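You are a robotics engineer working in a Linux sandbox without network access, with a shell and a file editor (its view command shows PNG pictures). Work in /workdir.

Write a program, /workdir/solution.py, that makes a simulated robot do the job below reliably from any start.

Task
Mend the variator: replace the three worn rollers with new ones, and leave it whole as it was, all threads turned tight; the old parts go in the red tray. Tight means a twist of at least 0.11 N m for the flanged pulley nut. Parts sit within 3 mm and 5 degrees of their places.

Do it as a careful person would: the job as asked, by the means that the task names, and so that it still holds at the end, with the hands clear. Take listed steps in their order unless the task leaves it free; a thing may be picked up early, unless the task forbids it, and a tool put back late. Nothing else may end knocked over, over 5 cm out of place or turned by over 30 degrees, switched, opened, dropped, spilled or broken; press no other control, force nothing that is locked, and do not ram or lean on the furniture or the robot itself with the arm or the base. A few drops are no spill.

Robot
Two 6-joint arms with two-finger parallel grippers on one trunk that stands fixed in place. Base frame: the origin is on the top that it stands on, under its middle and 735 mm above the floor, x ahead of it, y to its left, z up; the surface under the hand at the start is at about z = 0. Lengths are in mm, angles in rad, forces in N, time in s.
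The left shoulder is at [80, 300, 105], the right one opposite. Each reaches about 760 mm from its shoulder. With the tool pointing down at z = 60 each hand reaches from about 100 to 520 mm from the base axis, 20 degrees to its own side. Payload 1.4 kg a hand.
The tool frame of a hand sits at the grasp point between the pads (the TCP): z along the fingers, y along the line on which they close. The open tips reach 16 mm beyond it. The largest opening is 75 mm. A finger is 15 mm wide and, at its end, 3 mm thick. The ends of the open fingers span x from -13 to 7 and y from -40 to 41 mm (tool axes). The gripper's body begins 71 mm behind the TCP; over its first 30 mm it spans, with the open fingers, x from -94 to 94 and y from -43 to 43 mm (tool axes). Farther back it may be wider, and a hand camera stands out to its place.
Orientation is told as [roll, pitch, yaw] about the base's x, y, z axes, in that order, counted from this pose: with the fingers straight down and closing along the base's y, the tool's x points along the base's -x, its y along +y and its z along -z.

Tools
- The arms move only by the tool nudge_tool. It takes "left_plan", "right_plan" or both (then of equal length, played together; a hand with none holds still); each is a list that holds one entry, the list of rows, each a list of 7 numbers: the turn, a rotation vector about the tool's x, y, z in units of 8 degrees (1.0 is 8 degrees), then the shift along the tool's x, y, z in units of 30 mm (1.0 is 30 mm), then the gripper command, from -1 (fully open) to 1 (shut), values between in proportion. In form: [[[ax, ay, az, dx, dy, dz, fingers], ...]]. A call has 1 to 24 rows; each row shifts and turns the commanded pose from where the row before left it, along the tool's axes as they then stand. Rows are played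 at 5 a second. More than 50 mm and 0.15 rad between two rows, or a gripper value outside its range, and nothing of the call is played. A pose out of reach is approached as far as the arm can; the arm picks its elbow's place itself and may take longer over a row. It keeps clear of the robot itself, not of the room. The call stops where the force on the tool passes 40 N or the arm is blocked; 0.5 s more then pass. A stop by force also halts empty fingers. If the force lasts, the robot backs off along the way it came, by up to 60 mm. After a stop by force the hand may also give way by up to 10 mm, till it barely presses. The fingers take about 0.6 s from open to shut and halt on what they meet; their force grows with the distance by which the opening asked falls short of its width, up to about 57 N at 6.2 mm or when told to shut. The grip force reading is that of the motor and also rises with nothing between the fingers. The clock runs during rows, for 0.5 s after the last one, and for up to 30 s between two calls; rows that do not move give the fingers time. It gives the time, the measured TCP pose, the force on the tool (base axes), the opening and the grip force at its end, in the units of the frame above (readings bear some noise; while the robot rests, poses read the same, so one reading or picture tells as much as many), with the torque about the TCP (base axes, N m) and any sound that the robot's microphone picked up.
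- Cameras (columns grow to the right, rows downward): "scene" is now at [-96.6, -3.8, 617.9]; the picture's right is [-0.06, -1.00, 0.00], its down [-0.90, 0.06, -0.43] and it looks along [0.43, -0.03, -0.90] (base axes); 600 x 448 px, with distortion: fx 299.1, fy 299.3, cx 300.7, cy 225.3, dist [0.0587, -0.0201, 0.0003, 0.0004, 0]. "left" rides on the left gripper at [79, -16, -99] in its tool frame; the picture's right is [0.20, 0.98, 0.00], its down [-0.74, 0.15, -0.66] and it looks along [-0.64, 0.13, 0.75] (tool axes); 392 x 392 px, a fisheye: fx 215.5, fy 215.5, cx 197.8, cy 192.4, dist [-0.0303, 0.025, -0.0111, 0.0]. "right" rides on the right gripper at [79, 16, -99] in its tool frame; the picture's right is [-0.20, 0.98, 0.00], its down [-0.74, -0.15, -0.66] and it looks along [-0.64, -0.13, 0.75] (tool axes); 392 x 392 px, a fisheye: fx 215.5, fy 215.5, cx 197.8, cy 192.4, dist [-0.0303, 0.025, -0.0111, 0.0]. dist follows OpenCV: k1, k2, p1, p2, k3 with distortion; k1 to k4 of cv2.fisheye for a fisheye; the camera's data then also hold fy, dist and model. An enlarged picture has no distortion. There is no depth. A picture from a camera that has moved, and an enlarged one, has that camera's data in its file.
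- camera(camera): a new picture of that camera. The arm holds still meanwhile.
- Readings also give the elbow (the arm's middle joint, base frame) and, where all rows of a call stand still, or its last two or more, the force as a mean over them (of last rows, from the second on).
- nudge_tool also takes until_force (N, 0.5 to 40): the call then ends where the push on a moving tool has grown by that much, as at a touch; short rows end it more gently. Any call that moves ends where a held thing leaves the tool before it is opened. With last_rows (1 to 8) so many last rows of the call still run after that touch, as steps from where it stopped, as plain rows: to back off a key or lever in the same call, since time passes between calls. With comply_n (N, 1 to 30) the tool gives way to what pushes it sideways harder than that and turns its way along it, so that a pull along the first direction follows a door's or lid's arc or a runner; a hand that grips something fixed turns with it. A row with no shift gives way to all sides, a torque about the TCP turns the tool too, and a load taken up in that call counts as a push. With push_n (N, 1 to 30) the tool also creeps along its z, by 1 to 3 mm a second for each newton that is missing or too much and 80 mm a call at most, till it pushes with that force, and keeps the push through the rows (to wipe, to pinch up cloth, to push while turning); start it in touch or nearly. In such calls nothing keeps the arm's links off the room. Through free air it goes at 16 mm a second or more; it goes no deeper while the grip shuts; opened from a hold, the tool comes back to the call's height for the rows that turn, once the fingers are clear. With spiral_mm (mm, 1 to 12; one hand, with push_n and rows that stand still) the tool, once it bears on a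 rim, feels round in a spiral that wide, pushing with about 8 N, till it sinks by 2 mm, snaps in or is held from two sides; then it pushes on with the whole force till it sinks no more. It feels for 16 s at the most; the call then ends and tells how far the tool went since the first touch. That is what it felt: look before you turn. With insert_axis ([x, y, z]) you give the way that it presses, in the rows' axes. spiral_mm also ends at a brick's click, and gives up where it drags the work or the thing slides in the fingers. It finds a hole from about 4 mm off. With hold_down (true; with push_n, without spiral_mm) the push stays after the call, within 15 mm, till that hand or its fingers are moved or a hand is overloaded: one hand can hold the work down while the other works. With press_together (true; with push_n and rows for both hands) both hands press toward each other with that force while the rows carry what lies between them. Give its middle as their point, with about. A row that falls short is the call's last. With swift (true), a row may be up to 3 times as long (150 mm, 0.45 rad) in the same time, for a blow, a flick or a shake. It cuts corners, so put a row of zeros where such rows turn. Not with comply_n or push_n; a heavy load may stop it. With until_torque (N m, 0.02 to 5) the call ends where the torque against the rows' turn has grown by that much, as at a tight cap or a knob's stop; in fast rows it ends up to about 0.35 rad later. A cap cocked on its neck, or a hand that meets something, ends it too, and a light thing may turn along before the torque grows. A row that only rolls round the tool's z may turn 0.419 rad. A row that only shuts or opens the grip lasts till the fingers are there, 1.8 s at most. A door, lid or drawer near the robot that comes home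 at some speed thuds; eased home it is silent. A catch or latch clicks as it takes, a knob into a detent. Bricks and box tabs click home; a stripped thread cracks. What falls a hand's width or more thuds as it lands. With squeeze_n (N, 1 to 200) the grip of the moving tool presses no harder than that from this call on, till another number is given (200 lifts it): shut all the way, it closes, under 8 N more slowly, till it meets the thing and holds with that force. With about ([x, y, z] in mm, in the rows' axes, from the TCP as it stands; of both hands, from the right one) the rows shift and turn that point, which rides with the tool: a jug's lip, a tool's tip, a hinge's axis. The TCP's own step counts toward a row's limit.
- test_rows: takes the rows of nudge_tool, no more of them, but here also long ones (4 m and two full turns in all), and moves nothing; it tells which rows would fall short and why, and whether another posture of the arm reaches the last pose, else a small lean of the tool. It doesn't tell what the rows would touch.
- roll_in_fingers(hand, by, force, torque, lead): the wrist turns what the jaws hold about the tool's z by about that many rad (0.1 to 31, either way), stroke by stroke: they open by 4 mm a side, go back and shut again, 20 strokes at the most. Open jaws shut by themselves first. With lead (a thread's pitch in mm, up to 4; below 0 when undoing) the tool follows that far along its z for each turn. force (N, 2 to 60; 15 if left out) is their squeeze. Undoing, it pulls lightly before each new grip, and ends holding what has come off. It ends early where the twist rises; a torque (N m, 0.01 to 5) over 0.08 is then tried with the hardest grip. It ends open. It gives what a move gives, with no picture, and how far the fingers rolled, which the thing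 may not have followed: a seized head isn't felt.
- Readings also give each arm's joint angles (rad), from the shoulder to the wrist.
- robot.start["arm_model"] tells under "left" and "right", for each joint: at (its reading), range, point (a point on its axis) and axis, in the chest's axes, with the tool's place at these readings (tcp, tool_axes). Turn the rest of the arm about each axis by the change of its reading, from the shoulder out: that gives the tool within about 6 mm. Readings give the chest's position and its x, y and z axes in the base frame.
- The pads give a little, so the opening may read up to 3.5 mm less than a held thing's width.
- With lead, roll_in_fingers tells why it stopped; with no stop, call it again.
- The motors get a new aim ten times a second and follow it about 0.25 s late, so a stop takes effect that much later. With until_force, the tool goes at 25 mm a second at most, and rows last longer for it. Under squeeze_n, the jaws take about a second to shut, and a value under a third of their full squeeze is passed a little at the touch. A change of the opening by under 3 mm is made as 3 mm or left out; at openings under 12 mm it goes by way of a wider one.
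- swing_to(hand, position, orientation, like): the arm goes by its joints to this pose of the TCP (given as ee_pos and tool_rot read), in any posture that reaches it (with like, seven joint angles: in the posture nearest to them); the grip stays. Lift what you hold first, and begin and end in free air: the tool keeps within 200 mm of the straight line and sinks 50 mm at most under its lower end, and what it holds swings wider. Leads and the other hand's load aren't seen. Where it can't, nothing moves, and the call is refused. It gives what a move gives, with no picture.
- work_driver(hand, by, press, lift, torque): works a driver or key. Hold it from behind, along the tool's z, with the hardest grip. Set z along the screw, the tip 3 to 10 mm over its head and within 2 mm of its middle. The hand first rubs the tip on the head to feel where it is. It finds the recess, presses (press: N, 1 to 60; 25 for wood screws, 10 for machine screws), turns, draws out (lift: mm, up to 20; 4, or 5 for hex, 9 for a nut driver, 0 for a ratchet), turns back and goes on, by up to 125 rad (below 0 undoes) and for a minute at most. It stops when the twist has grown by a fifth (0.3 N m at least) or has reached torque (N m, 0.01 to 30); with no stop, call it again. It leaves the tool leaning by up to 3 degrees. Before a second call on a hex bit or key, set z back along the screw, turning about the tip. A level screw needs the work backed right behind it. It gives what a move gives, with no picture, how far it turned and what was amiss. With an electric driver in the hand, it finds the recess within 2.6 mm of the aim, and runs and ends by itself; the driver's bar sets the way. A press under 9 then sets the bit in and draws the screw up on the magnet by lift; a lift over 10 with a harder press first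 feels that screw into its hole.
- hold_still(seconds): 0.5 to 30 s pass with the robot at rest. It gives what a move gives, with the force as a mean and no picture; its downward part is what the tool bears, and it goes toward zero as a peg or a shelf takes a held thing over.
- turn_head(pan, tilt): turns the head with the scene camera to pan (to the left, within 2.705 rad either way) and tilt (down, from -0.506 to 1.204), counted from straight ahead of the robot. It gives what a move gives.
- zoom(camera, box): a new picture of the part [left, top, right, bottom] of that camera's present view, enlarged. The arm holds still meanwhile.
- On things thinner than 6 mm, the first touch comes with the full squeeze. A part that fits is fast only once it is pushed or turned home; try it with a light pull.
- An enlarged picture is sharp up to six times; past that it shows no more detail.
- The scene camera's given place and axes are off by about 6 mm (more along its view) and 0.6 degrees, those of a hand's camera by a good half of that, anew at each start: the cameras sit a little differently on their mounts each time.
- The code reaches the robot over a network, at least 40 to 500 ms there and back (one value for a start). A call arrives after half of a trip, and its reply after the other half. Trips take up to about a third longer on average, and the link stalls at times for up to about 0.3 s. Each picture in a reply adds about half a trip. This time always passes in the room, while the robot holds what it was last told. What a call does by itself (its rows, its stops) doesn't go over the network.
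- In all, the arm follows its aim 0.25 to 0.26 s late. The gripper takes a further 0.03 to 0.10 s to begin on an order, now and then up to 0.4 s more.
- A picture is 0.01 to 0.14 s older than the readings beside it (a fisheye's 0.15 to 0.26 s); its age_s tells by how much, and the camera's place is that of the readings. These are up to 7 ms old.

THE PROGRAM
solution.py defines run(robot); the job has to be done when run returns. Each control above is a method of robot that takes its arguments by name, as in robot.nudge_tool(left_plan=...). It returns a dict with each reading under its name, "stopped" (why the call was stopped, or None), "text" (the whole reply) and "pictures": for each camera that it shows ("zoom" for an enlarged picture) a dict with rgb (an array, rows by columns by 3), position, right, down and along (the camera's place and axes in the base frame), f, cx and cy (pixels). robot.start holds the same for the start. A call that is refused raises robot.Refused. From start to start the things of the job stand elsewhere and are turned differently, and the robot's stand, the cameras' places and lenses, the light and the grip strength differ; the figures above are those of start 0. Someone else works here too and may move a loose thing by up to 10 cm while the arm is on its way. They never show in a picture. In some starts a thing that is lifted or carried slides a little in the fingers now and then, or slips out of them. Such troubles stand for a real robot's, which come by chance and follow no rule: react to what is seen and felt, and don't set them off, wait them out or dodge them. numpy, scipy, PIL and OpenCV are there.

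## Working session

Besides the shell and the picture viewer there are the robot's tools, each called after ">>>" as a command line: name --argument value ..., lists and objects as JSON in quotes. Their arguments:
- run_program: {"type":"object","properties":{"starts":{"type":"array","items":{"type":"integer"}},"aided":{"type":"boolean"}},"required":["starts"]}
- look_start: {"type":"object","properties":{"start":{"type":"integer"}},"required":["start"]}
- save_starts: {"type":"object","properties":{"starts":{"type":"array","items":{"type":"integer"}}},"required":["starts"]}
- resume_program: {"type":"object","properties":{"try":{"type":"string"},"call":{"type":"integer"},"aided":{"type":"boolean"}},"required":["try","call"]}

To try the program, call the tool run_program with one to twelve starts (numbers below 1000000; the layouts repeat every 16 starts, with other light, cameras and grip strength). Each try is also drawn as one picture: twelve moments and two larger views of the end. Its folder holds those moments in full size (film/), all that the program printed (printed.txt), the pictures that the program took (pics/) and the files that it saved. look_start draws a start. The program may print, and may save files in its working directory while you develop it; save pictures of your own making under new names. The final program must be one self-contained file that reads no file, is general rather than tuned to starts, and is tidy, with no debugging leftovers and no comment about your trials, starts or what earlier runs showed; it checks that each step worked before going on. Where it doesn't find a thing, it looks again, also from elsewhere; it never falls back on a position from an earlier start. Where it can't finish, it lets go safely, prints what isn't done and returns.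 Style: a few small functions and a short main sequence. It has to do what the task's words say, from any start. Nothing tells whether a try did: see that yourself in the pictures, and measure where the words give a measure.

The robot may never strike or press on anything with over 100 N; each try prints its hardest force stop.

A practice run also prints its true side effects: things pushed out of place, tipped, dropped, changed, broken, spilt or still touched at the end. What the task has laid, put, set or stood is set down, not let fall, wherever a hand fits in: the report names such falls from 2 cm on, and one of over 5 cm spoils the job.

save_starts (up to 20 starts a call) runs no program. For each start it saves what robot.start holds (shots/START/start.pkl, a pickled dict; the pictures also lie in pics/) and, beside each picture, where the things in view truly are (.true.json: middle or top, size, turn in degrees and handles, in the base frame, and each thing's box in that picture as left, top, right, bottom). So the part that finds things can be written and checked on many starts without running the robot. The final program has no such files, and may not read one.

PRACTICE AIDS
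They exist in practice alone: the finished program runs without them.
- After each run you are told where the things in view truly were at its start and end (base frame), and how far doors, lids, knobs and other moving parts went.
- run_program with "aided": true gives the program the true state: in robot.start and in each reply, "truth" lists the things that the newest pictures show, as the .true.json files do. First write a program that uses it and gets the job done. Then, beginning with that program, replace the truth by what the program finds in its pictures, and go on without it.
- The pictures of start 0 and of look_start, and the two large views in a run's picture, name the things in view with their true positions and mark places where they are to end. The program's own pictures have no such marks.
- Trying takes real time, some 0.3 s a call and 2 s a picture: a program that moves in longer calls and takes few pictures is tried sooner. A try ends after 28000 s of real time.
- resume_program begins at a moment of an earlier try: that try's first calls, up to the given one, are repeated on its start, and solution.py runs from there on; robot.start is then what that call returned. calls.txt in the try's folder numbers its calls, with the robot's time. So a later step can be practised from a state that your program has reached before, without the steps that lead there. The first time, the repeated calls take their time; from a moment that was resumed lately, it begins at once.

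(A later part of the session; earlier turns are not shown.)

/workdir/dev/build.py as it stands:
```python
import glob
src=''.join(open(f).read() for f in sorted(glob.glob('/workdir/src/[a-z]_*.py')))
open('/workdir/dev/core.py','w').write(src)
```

```bash
cd /workdir && sed -n 890,1220p dev/core.py
```

```text
# ---------------------------------------------------------------- loose parts

def lying(view, part, at, tilt):
    """The part's poses with this tilt, in all directions, that put it where the view shows this point."""
    for yaw in np.radians(np.arange(0, 360, 15)) if 0 < tilt < np.pi else [0]:
        T = upright((0, 0, 0), yaw) @ pose(rotation=turn([tilt, 0, 0]))
        hull = place(T, part.hull)
        middle = view.point_at(view.project(at), at[2] - 12 + hull[:, 2].mean() - hull[:, 2].min())
        yield moved(T, middle - hull.mean(0))


def identify(bench, view, part, at):
    """The pose of the part whose colour the view shows at this point, or None."""
    ray = (at - view.camera[:3, 3]) / np.linalg.norm(at - view.camera[:3, 3])

    def fit(guesses, sway=0.08):
        doubt = spread(*[part.radius / 5] * 3, sway, sway, 0.15)
        doubt[:3, :3] += (part.radius / 2.5) ** 2 * np.outer(ray, ray)
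        T, _, met = view.find(part.shape, guesses, doubt)
        if part.period:
            T, _, met = view.find(part.shape, turns_of(part, T), doubt)
        hull = place(T, part.hull)
        gap = min(*bench.clearance(hull), *hull[:, 2])
        return met - max(0, abs(gap) - 10) / 50 - sway, met, T

    fits = [fit(list(lying(view, part, at, tilt)), 0.04 if tilt == part.tilts[0] else 0.08) for tilt in part.tilts]
    if part is PLATE:  # its rim looks the same from the other face, and when it leans the other way
        T = max(fits, key=lambda fit: fit[1])[2]
        fits += [fit([moved(T, np.r_[0, 0, 0, spin * ray]) @ pose(rotation=turn([flip, 0, 0]))])
                 for spin, flip in grid((0, np.pi), (0, np.pi))[1:]]
    inside = [drum(0.66 * part.radius, part.hull[:, 2].mean())]
    fits = [fit for fit in fits if part.matches(view.tones(place(fit[2], inside)) - bench.wood).mean() > 0.43]
    _, met, T = max(fits, key=lambda fit: fit[0], default=(0, 0, None))
    return T if met > 0.5 else None


def look_down(bench, hand, G):
    """Brings the hand high over this pose and maps the table around it. Gives the view."""
    hand.travel(hand.aloft(G))
    return bench.survey(hand.look(G[:3, 3] * [1, 1, 0] + drum(130, 0, sides=8)))


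def visit(bench, at, aspect):
    """Has the nearer hand, turned by aspect, look down on this point. Gives the hand and its view."""
    hand = bench.use(min(bench.hands, key=lambda hand: apart(hand.pivots[0], at) - 120 * (hand in bench.takers)))
    return hand, look_down(bench, hand, hand_pose(np.clip(at, -330, 350), hand.bearing(at) + aspect))


def likely_places(bench, part, aspect):
    """Where a loose part may be: where it was laid, where the head sees it, and where the hands do on a tour."""
    if part in bench.laid:
        yield np.r_[bench.laid[part][:2, 3], 12]
    for _ in range(2):
        bench.rest(*bench.hands)
        view = bench.survey()
        yield from bench.spots(part, view, bench.changes(view))
    region = (depth_in(bench.open) > 10) | (apart(TABLE, bench.axis) < 130)
    for at in (bench.axis[:2] + (80, 0), (130, -100), (240, -290), (340, -130), (340, 130), (240, 290), (130, 100)):
        with suppress(Mishap):
            yield from bench.spots(part, visit(bench, np.r_[at, 0.], aspect)[1], region)[:2]


def inspect(bench, part, at, aspect):
    """The part's pose as a hand sees it at about this point, or None."""
    view = visit(bench, at, aspect)[0].look(at + drum(part.radius + 35, 0, sides=8))
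    near = [spot for spot in bench.spots(part, view) if np.linalg.norm(spot - at) < 23 + part.radius]
    near.sort(key=lambda spot: apart(spot, at))
    fits = (identify(bench, view, part, spot) for spot in [*near[:2], at])
    return next((T for T in fits if T is not None), None)


def seek(bench, part):
    """The pose of a loose part, or None. Of turns that look the same, it gives the one that the part was laid with."""
    for aspect, at in ((aspect, at) for aspect in (0, 1.4, -1.4) for at in likely_places(bench, part, aspect)):
        with suppress(Mishap):
            if (T := inspect(bench, part, at, aspect)) is not None:
                change = heading((np.linalg.inv(T) @ bench.laid.get(part, T))[:3, 0])
                return T @ upright((0, 0, 0), change - wrap(change, part.period)) if part.period else T
    return None


def holds(bench, part, T):
    """Where fingers can close on the part: the point that their tips aim at, how short they stay, yaw, width, cost."""
    along, lies = heading(T[:3, 2]) + np.array([0, np.pi]), abs(T[2, 2]) < 0.7
    if part is PLATE:
        ahead = heading(T[:3, 0]) - bench.turn + bench.main.bearing(bench.axis)
        yaws = [(ahead + aside + k * part.period, 0.5 * abs(k)) for aside in (-1.4, 1.4) for k in (-1, 0, 1)]
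        yaws += [(yaw, 0.7) for yaw in along]
        return [(place(T, HUB_GRIP * UP), 0, yaw, part.width, cost) for yaw, cost in yaws]
    if part is NUT and T[2, 2] > 0.7:
        return [(place(T, NUT_GRIP * UP), 0, heading(T[:3, 0]) + k * part.period, part.width, 0) for k in range(6)]
    yaws = np.add.outer(along, (0, -0.35, 0.35) if lies else np.arange(6) * np.pi / 6).ravel()
    by_ends = [(T[:3, 3], 1.5, yaw + np.pi / 2, part.width, 0) for yaw in along if lies and part is not NUT]
    return by_ends + [(T[:3, 3], -2, yaw, 0.95 * np.ptp(part.hull[:, 0]), 0) for yaw in yaws]


def askew(part, held, pitch=0.):
    """How far a held part is from the way it should lie, with the hand at this pitch."""
    return abs(np.arccos((turn([0, pitch, 0]) @ DOWN @ held[:3, 2])[2].clip(-1, 1)) - part.tilts[0])


def best_pitch(part, held):
    return min(np.radians(np.arange(-38, 29, 2)), key=lambda pitch: askew(part, held, pitch) + 0.1 * abs(pitch))


def fit_for_work(bench, hand, part, held, width):
    return hand in bench.takers and abs(width - part.width) < 2.3 and askew(part, held) < 0.1


def grip_costs(bench, part, T, G, width):
    """For each hand, what speaks against gripping the part at T with the hand at G, apart from the things around."""
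    loose = np.linalg.inv(G) @ T
    held = squared(loose)
    squaring = np.linalg.norm(step_to(loose, held)[3:])
    cost = 4 * askew(part, held, best_pitch(part, held)) + squaring + 10 * squaring ** 2
    cost += 0.8 * bench.times_tried(G)
    for hand in bench.hands:
        twist = abs(wrap(heading(G[:3, 1]) - np.pi / 2 - hand.bearing(T[:3, 3])))
        effort = apart(hand.pivots[0], T[:3, 3]) / 1500 + 0.02 * twist
        yield hand, cost + effort + 1.5 * (not fit_for_work(bench, hand, part, held, width))


def grips(bench, part, T):
    """Ways to grip a loose part, the best first: the hand, its pose, the part's width and the fingers' opening."""
    floor, ways = place(T, part.hull)[:, 2].min(), []
    for point, short, yaw, width, extra in holds(bench, part, T):
        for pitch, lean in np.radians(grid((0, 6, -6, 12, -12, 20, -20, 27, -27, -38), (0, 8, -8, 16, -16))):
            costs = list(grip_costs(bench, part, T, hand_pose(point, yaw, pitch, lean, short), width))
            for opening, rise, worse in ((width + SPARE, 0, 0), (width + 9, 0, 0.3), (width + 9, 3, 0.8)):
                G = hand_pose(point, yaw, pitch, lean, short + rise)
                worse += extra + abs(pitch) + 1.5 * abs(lean) + bench.crowding(place(G, hand_points(opening))) / 10
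                ways += [(cost + worse, hand, G, width, opening) for hand, cost in costs]

    def room(points):
        return min(bench.clearance(points).min(), points[:, 2].min() - floor + 1)

    ways.sort(key=lambda way: way[0])
    for (for_hand, for_tips), (_, hand, G, width, opening) in itertools.product(((9, 2), (5, 1)), ways):
        whole = np.vstack([hand_points(opening), hand_points(width)])
        if room(place(G, hand_points(opening, 22))) > for_hand and room(place(G, whole)) > for_tips:
            yield hand, G, width, opening


def pinch(point, angle, side):
    """The tool's pose with the fingers slanting down to this point, in this direction, with one or the other on top."""
    return hand_pose(point, angle + side * np.pi / 2, lean=side * 0.85)


def rim_grips(bench, T):
    """Ways to pinch the plate that lies on its hub, between its slots, in the form in which grips gives them."""
    ways = []
    for slot, past, side in grid((0, 120, 240), range(24, 97, 12), (1, -1)):
        rim = place(T, 38 * flat(np.radians(slot + past)) + 3 * UP)
        angle = heading(T[:3, 3] - rim)
        G = pinch(rim, angle, side)
        points = place(G, hand_points(36))
        if min(*bench.clearance(points) - 8, *points[:, 2]) > 1:
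            cost = bench.crowding(points) / 10 + 0.8 * bench.times_tried(G)
            ways += [(cost + abs(wrap(angle - hand.bearing(T[:3, 3]))), hand, G) for hand in bench.hands]
    return [(hand, G, 2.2, 36) for _, hand, G in sorted(ways, key=lambda way: way[0])]


def pick(bench, part, T):
    """Picks up the loose part at T and gives the hand that has it."""
    bench.level(place(T, 1.3 * part.hull))
    for hand, G, width, opening in rim_grips(bench, T) if part is PLATE and T[2, 2] < 0 else grips(bench, part, T):
        if hand.reaches(G) and bench.use(hand).allows(G, opening):
            break
    else:
        raise Mishap(f'the {part.name} is out of reach')
    bench.tried.append(G)
    hand.open_to(opening)
    hand.travel(moved(G, 40 * UP))
    for height, doubt in ((16, spread(3, 3, 2.5, 0.04, 0.04, 0.1)), (0, spread(1, 1, 1.2, 0.03, 0.03, 0.04))):
        seen = hand.locate(part, [T], doubt)
        G, T = upright(seen[:3, 3], step_to(T, seen)[5]) @ pose(-T[:3, 3]) @ G, seen
        hand.go(moved(G, height * UP), 2 if height else 1.2)
    hand.take(width)
    source = hand.pose
    hand.lift(32)
    if hand.pose[2, 3] < G[2, 3] + 15:
        raise Mishap(f'the {part.name} does not come up')
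    bench.laid.pop(part, None)
    hand.carry(part, T, source)
    hand.measure_held()
    return hand


def set_down(hand, G):
    hand.travel(moved(G, 22 * UP))
    hand.go(moved(G, 8 * UP))
    hand.lower(moved(G, -1 * UP))
    hand.open_to(hand.load + SPARE)
    hand.lift(30)


def resting_places(bench, hand):
    """Poses in which the hand can lay its part on the bare table, as nearly the right way up as the grip allows."""
    part, pitch, opening = hand.part, best_pitch(hand.part, hand.held), hand.load + SPARE
    for spot in bench.free_spots(part.radius, part.aside * np.sign(hand.pivots[0, :2]))[:150]:
        if any(taker.reaches(hand_pose(spot + 30 * UP, taker.bearing(spot))) for taker in bench.takers):
            for angle in (0, 0.8, -0.8, 1.5, -1.5):
                G = hand_pose(spot, hand.bearing(spot) + angle, pitch)
                hull, points = place(G @ hand.held, part.hull), place(G, hand_points(opening))
                shift = spot - [*hull.mean(0)[:2], min(hull[:, 2].min(), points[:, 2].min() - 2)]
                G, points = moved(G, shift), points + shift
                if bench.roomy(points) and hand.allows(G, opening):
                    yield G


def turn_over(bench, hand):
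    """Turns the pinched plate hub up, stands it on its far rim and lets the near one down."""
    look_down(bench, hand, hand.pose)
    side = np.sign(hand.source[2, 1])
    for spot in bench.free_spots(PLATE.radius, hand.source[:3, 3])[:150]:
        for angle in hand.bearing(spot) + np.array([0, 0.5, -0.5, 1, -1, 1.5, -1.5]):
            steep = pinch(spot + 2 * flat(angle) + 72 * UP, angle, side)
            low = moved(steep, -42 * flat(angle) - 27 * UP)
            points = np.vstack([place(G, hand_points(30)) for G in (steep, low)])
            if bench.roomy(points) and hand.allows(steep, 30) and hand.allows(low, 30):
                hand.travel(moved(steep, 22 * UP))
                hand.lower(steep)
                hand.open_to(30)
                hand.follow([hand.pose, low], 4)
                return hand.lift(30)
    return set_down(hand, hand.source)


def set_aside(bench, hand):
    """Lays the carried part on the table, after a look at the place. If there is no room, it goes back."""
    if hand.load < 8:
        return turn_over(bench, hand)
    hand.measure_held()
    G = next(resting_places(bench, hand), hand.source)
    look_down(bench, hand, G)
    hand.measure_held()
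    G = next(resting_places(bench, hand), G)
    bench.laid[hand.part] = G @ hand.held
    set_down(hand, G)


def found(bench, part):
    T = seek(bench, part)
    if T is None:
        raise Mishap(f'the {part.name} was not found')
    return T


def fetch(bench, part):
    """Picks up the loose part and gives the hand. If the grip is unfit for the work, the part is only laid better."""
    hand = pick(bench, part, found(bench, part))
    if fit_for_work(bench, hand, part, hand.held, hand.load):
        bench.tried.clear()
        return hand
    return set_aside(bench, hand)


def clear_away(bench, part):
    """Tells whether the loose part lies clear of the variator and covers nothing, and moves it if not."""
    T = found(bench, part)
    clear = apart(T[:3, 3], bench.axis) > 58 + part.radius and (part is NUT or T[2, 3] < 5)
    return clear or set_aside(bench, pick(bench, part, T))


def free_hands(bench):
    """Lays down what is still carried, lets go of the rest, and takes the hands out of the head's view."""
    for hand in bench.hands:
        if hand.grip == 1 and not hand.part:
            hand.open_to(hand.wide)
        if apart(hand.pose[:3, 3], bench.axis) < 70 and hand.pose[2, 3] < 135:
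            hand.lift(138 - hand.pose[2, 3], 4)
        if hand.part:
            set_aside(bench, hand)
        bench.rest(hand)


# ---------------------------------------------------------------- the rollers
# Each step of the job is one try: it looks first, tells if the step is done, and else does the next piece of it.

def read_channels(bench):
    """Which channels the head sees with a 'new' or a 'worn' roller in place, or 'none'; None if they are covered."""
    view, channels, before = bench.close_view(), dict(new=[], worn=[], none=[]), bench.posts

    def best(shape, angles):
        return max(angles, key=lambda angle: view.scores(shape, upright(bench.axis, angle), gap=1.5)[0])

    walls = best(RIBS, np.radians(np.arange(0, 60, 0.4)))
    bench.posts += wrap(best(POSTS, (walls, walls + np.pi / 3)) - before, 2 * np.pi / 3)
    for k in range(6):
        points = place(bench.channel(k), grid(np.arange(-5, 6), np.arange(-5, 6), [7]))
        shown = view.shows(points, [bench.axis + part[0] for part in SHAFT])
        green, blue = (np.median(view.share(colour, points[shown | ~shown.any()])) for colour in ('green', 'blue'))
        kind = 'new' if green > 0.25 else 'worn' if blue < bench.wood[0] + 0.37 else 'none'
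        channels[kind if k in bench.undisturbed else 'none'].append(k)
    if not channels['new']:
        bench.posts = before
        return None
    bench.seated = [bench.channel(k) @ LYING for k in channels['new'] + channels['worn']]
    return channels


def open_channels(bench):
    channels = read_channels(bench)
    if not channels:
        raise Mishap('the channels were not seen')
    return channels


def channel_grip(bench, hand, k):
    """The best pose, in the channel's frame, in which this hand can hold a roller by its ends there, or None."""
    frame, ways = bench.channel(k), []
    shut, wide = hand_points(15, 6), hand_points(22, 6)
    for pitch, flip in grid(np.radians(np.arange(-28, 29, 4)), (0, np.pi)):
        grip = hand_pose((0, 0, 0), flip, pitch, short=2 + 5 * abs(np.tan(pitch)))
        room = min(*bench.clearance(place(frame @ grip, shut)), *1.5 + bench.clearance(place(frame @ grip, wide)), 3.5)
        ways.append((2 * abs(pitch) - room, grip))
    for cost, grip in sorted(ways, key=lambda way: way[0]):
        if cost < 0 and hand.reaches(frame @ grip, moved(frame @ grip, 24 * UP), slack=0.05):
            return grip
    return None


def ways_in(bench, hands, channels):
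    """The pairs of a hand and a channel that it can work in."""
    ways = [(hand, k) for hand in hands for k in channels if channel_grip(bench, hand, k) is not None]
    if not ways:
        raise Mishap('a channel is out of reach')
    return ways
```

```bash
cd /workdir && sed -n 1220,1520p dev/core.py
```

```text
def enter_channel(bench, hand, k):
    """Brings the fingers, with or without a roller, down into the channel. Tells whether they got there."""
    grip = channel_grip(bench, hand, k)
    if grip is None:
        raise Mishap('a channel is out of reach')
    hand.travel(bench.channel(k) @ pose([6, 0, 32]) @ grip)
    if hand.part:
        hand.measure_held()
        grip = moved(grip, [1, 0, 0] - (grip @ hand.held)[:3, 3])
        grip = moved(grip, max(0, 1 - place(grip, hand_points(15))[:, 2].min()) * UP)
    for height, near in ((22, 2), (14.5, 0.8)):
        view = bench.sight(hand)
        T, _, met = view.find(RIBS, [upright(bench.axis, bench.posts)], spread(0.2, 0.2, 0.2, 1e-3, 1e-3, 0.08))
        bench.posts += wrap(heading(T[:3, 0]) - bench.posts) * (met > 0.4)
        hand.go(bench.channel(k) @ pose(height * UP) @ grip, near)
    return hand.lower(bench.channel(k) @ grip)


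def leave_channel(bench, hand, k):
    hand.lift(16, 6)
    hand.follow([hand.pose, hand.leaned(moved(hand.pose, 16 * UP + 6 * bench.channel(k)[:3, 0]))], 8)


def lay_in_tray(bench, hand, tray):
    """Lays the carried roller down in the tray, which the head saw at this point."""
    upper, ways = hand_points(32, 25), []
    for rank, spot in enumerate(tray_spots(look_down(bench, hand, hand_pose(tray, hand.bearing(tray))))):
        for pitch, angle in grid(np.arange(-0.6, 0.45, 0.1), (0, 0.7, -0.7, 1.4, -1.4)):
            G = hand_pose(spot + 15 * UP, hand.bearing(spot) + angle, pitch, short=2)
            ways.append((bench.crowding(place(G, upper)) / 10 + abs(pitch) + 0.1 * abs(angle) + 0.1 * rank, G))
    for _, G in sorted(ways, key=lambda way: way[0]):
        if bench.clearance(place(G, upper)).min() > 9 and hand.allows(G, hand.load + 12):
            break
    else:
        raise Mishap('the tray is out of reach')
    hand.travel(moved(G, 35 * UP))
    below = place(G, TIP * UP) + drum(12, -6)
    view = hand.look(below)
    if red_at(view, below).sum() < 0.7 * view.shows(below).sum():
        raise Mishap('the tray is not under the hand')
    hand.go(G)
    hand.open_to(hand.load + 12)
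    bench.binned += 1
    hand.lift(40, 15)


def take_out_worn_rollers(bench):
    worn = open_channels(bench)['worn']
    if not worn and bench.binned >= 3:
        return True
    tray = tray_spots(bench.overview)[0]
    hands = sorted(bench.hands, key=lambda hand: apart(hand.pivots[0], tray))
    bench.takers = hands[:1]
    if len(worn) + bench.binned < 3:
        T = seek(bench, WORN)
        if T is None:
            bench.binned += 1
            return print('A worn roller that slipped is not on the table; it may not be in the tray.')
        hand = pick(bench, WORN, T)
    else:
        hand, k = ways_in(bench, hands, worn)[0]
        bench.use(hand).open_to(22)
        enter_channel(bench, hand, k)
        bench.undisturbed.discard(k)
        hand.take(WORN.width)
        hand.carry(WORN, bench.channel(k) @ LYING, hand.pose)
        leave_channel(bench, hand, k)
    return lay_in_tray(bench, hand, tray) if hand in bench.takers else set_aside(bench, hand)


def put_in_new_rollers(bench):
    channels = open_channels(bench)
    if len(channels['new']) == 6:
        return True
    ways = dict(reversed(ways_in(bench, bench.hands, channels['none'])))
    bench.takers = list(ways)
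    if hand := fetch(bench, NEW):
        for _ in range(3):
            if enter_channel(bench, hand, ways[hand]):
                hand.open_to(22)
                bench.undisturbed.add(ways[hand])
                return leave_channel(bench, hand, ways[hand])
            leave_channel(bench, hand, ways[hand])
        raise Mishap('a new roller does not go into its channel')
    return False


# ---------------------------------------------------------------- the ramp plate and the nut

def on_shaft(bench, part, *heights):
    """The part's pose on the shaft, at about one of these heights, as the hand above it sees it; or None."""
    bench.sight(bench.main)
    guesses = [T for height in heights for T in turns_of(part, upright(bench.axis + height * UP))]
    return bench.main.spot(part, guesses, spread(0.5, 0.5, 1.5, 0.01, 0.01, 0.06))


def look_at_shaft(bench, part):
    """Brings the open hand over the shaft and gives the pose of the part on it, or None."""
    hand = bench.use(bench.main)
    hand.open_to(part.width + SPARE)
    hand.travel(hand_pose(bench.axis + (NUT_Z + 26) * UP, hand.bearing(bench.axis) - 1.35))
    return on_shaft(bench, part, *(NUT_Z if part is NUT else PLATE_Z) + np.arange(0, 13, 4))


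def put_over_shaft(bench, seat, entry):
    """Lowers the carried part over the shaft, from the entry's height to its seat."""
    hand = bench.main

    def at(height):
        return moved(seat, (height - seat[2, 3]) * UP) @ np.linalg.inv(hand.held)

    hand.travel(at(SHAFT_Z + 8))
    for _ in range(4):
        hand.measure_held()
        for height, near in ((entry + 7, 1.5), (entry + 4, 0.7)):
            bench.sight(hand)
            hand.go(at(height), near)
        if hand.lower(at(seat[2, 3])):
            hand.part = None
            return
        hand.lift(entry + 8 - (hand.pose @ hand.held)[2, 3])
    raise Mishap(f'the {hand.part.name} does not go over the shaft')


def lift_plate(bench, plate):
    """Takes the plate off the shaft by its hub and sets it aside."""
    hand, hub = bench.main, bench.axis + (plate[2, 3] + HUB_GRIP) * UP
    ways = [hand_pose(hub, hand.bearing(hub) + angle) for angle in (-1.4, 1.4)]
    G = max(ways, key=lambda G: min(0.1, hand.solve(moved(G, 32 * UP))[1]))
    hand.travel(moved(G, 32 * UP))
    for height in (12, 0):
        bench.sight(hand)
        hand.go(moved(G, height * UP), 1.2)
    hand.take(PLATE.width)
    hand.carry(PLATE, plate, hand.pose)
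    bench.plated = False
    hand.lift(PLATE_Z + 32 - plate[2, 3], 4)
    set_aside(bench, hand)


def take_off_plate(bench):
    plate = None if read_channels(bench) else look_at_shaft(bench, PLATE)
    if plate is None:
        return clear_away(bench, PLATE)
    bench.turn = heading(plate[:3, 0])
    return lift_plate(bench, plate)


def put_on_plate(bench):
    hand, bench.takers = bench.main, [bench.main]
    plate = None if read_channels(bench) else look_at_shaft(bench, PLATE)
    if plate is not None:
        bench.plated = True
        return plate[2, 3] < PLATE_Z + 2.5 or lift_plate(bench, plate)
    if fetch(bench, PLATE):
        off = wrap(bench.posts - bench.turn, PLATE.period)
        seats = [upright(bench.axis + PLATE_Z * UP, bench.turn + off + k * PLATE.period) for k in (0, 1, -1)]
        seat = max(seats, key=lambda seat: min(0, hand.solve(moved(seat, 32 * UP) @ np.linalg.inv(hand.held))[1]))
        put_over_shaft(bench, seat, SHAFT_Z - 10)
        if abs(off) > 0.035:
            hand.follow([hand.pose, moved(hand.pose, np.r_[np.zeros(5), -off])], swing=0.03)
            bench.posts -= off
        hand.open_to(PLATE.width + SPARE)
    return False


def nut_grip(bench, height, yaw):
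    return hand_pose(bench.axis + (height + NUT_GRIP) * UP, yaw)


def grip_nut(bench, nut, way):
    """Turns the open hand back round the nut and grips two flats. Gives the hand's yaw."""
    hand = bench.main
    middle = hand.bearing(bench.axis)
    now = middle + wrap(heading(hand.pose[:3, 1]) - np.pi / 2 - middle)
    first = middle - 1.35 * way
    first += wrap(heading(nut[:3, 0]) - first, NUT.period)
    level = hand.pose[2, 3] - TIP - NUT_GRIP
    level = level if level > nut[2, 3] + 5 else nut[2, 3]
    count = int(abs(first - now) / 0.137) + 2
    hand.follow([hand.pose] + [nut_grip(bench, level, yaw) for yaw in np.linspace(now, first, count)[1:]])
    hand.go(nut_grip(bench, nut[2, 3], first), 1.2)
    hand.take(NUT.width)
    return first


def turn_nut(bench, nut, first, way, **options):
    """Turns the gripped nut as far as the wrist goes, up (way 1) or down (-1). Gives its pose and why it stopped."""
    hand, lead = bench.main, PITCH / (2 * np.pi)
    by = hand.bearing(bench.axis) + way * np.pi / 2 - first
    angles = np.linspace(0, by, int(abs(by) / 0.137) + 2)
    stopped = hand.follow([nut_grip(bench, nut[2, 3] + lead * angle, first + angle) for angle in angles], **options)
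    by += wrap(heading(hand.pose[:3, 1]) - np.pi / 2 - first - by)
    return upright(nut[:3, 3] + lead * by * UP, first + by), stopped


def comes_off(hand, nut):
    """Pulls lightly at the gripped nut, and lifts it off if it follows."""
    before = hand.pose
    hand.lift(5)
    if hand.pose[2, 3] < before[2, 3] + 2.5:
        hand.follow([moved(before, 5 * UP), before])
        return False
    hand.carry(NUT, nut, before)
    hand.lift(20, 5)
    return True


def resists(hand):
    """Twists the gripped nut on in small steps and tells whether it bears TIGHT."""
    for _ in range(5):
        hand.play([pose(), upright((0, 0, 0), 0.04)])
        if hand.tell('ft_torque')[2] > TIGHT:
            return True
    return False


def take_off_nut(bench):
    hand, nut = bench.main, look_at_shaft(bench, NUT)
    if nut is None:
        return clear_away(bench, NUT)
    for stroke in range(24):
        nut, _ = turn_nut(bench, nut, grip_nut(bench, nut, 1), 1)
        if nut[2, 3] > THREAD_Z - 1 and comes_off(hand, nut):
            return set_aside(bench, hand)
        hand.open_to(NUT.width + SPARE)
        if stroke % 4 == 0 and (nut := on_shaft(bench, NUT, nut[2, 3])) is None:
            break
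    raise Mishap('the nut has not come off')


def start_nut(bench):
    """Sets the nut on the shaft and gives it a first half turn."""
    if hand := fetch(bench, NUT):
        first = hand.bearing(bench.axis) + np.pi / 2
        yaw = heading((hand_pose((0, 0, 0), first) @ hand.held)[:3, 0])
        put_over_shaft(bench, upright(bench.axis + THREAD_Z * UP, yaw), SHAFT_Z)
        turn_nut(bench, hand.pose @ hand.held, first, -1, until_torque=0.25)
        hand.open_to(NUT.width + SPARE)


def screw_on_nut(bench):
    hand, nut = bench.main, look_at_shaft(bench, NUT)
    if nut is None:
        return start_nut(bench)
    if bench.tight:
        if nut[2, 3] > NUT_Z + 3:
            raise Trouble('the nut is stuck above its seat')
        return True
    for stroke in range(24):
        near, first = nut[2, 3] < NUT_Z + 1.5, grip_nut(bench, nut, -1)
        nut, stopped = turn_nut(bench, nut, first, -1, swing=0.05 if near else 0.138, until_torque=0.25)
        bench.tight = bool(stopped) and resists(hand)
        hand.open_to(NUT.width + SPARE)
        if bench.tight:
            return False
        if (stroke % 4 == 3 or near or stopped) and (nut := on_shaft(bench, NUT, nut[2, 3])) is None:
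            break
    raise Mishap('the nut has not got tight')


# ---------------------------------------------------------------- the job

STEPS = [(take_off_nut, 'take the nut off'), (take_off_plate, 'take the ramp plate off'),
         (take_out_worn_rollers, 'lay the worn rollers in the tray'), (put_in_new_rollers, 'put the new rollers in'),
         (put_on_plate, 'put the ramp plate on'), (screw_on_nut, 'screw the nut tight')]


def persist(bench, step):
    """Tries the step, with free hands each time, till it is seen to be done."""
    mishaps = 0
    for _ in range(20):
        try:
            free_hands(bench)
            bench.survey()
            if step(bench):
                return
        except (Mishap, bench.robot.Refused, ValueError) as mishap:
            print(f'A try failed: {mishap}.')
            mishaps += 1
            if mishaps == 7:
                break
    raise Trouble('too many tries failed')


def run(robot):
    bench, left = None, list(STEPS)
    try:
        bench = Bench(robot)
        while left:
            persist(bench, left[0][0])
            left.pop(0)
        print('The variator is mended.')
    except (Trouble, robot.Refused) as trouble:
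        print(f'Stopped: {trouble}. Not done: {", ".join(words for _, words in left)}.')
    for _ in range(3 if bench else 0):
        with suppress(Mishap, robot.Refused, ValueError):
            free_hands(bench)
```

```bash
cd /workdir && sed -i '1{/^$/d}' src/e_carry.py && python3 dev/build.py && python3 - <<'E'
s=open('/workdir/dev/core.py').read()
print('\n\n\n\n' in s, len(s.splitlines()))
compile(s,'x','exec')
E
cp dev/core.py dev/v4a.py && rm -rf dev/src_v4a && cp -r src dev/src_v4a && cp dev/core.py solution.py && ls -la solution.py
```

```text
False 1517
-rw-r--r-- 1 agent agent 73806 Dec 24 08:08 solution.py
```

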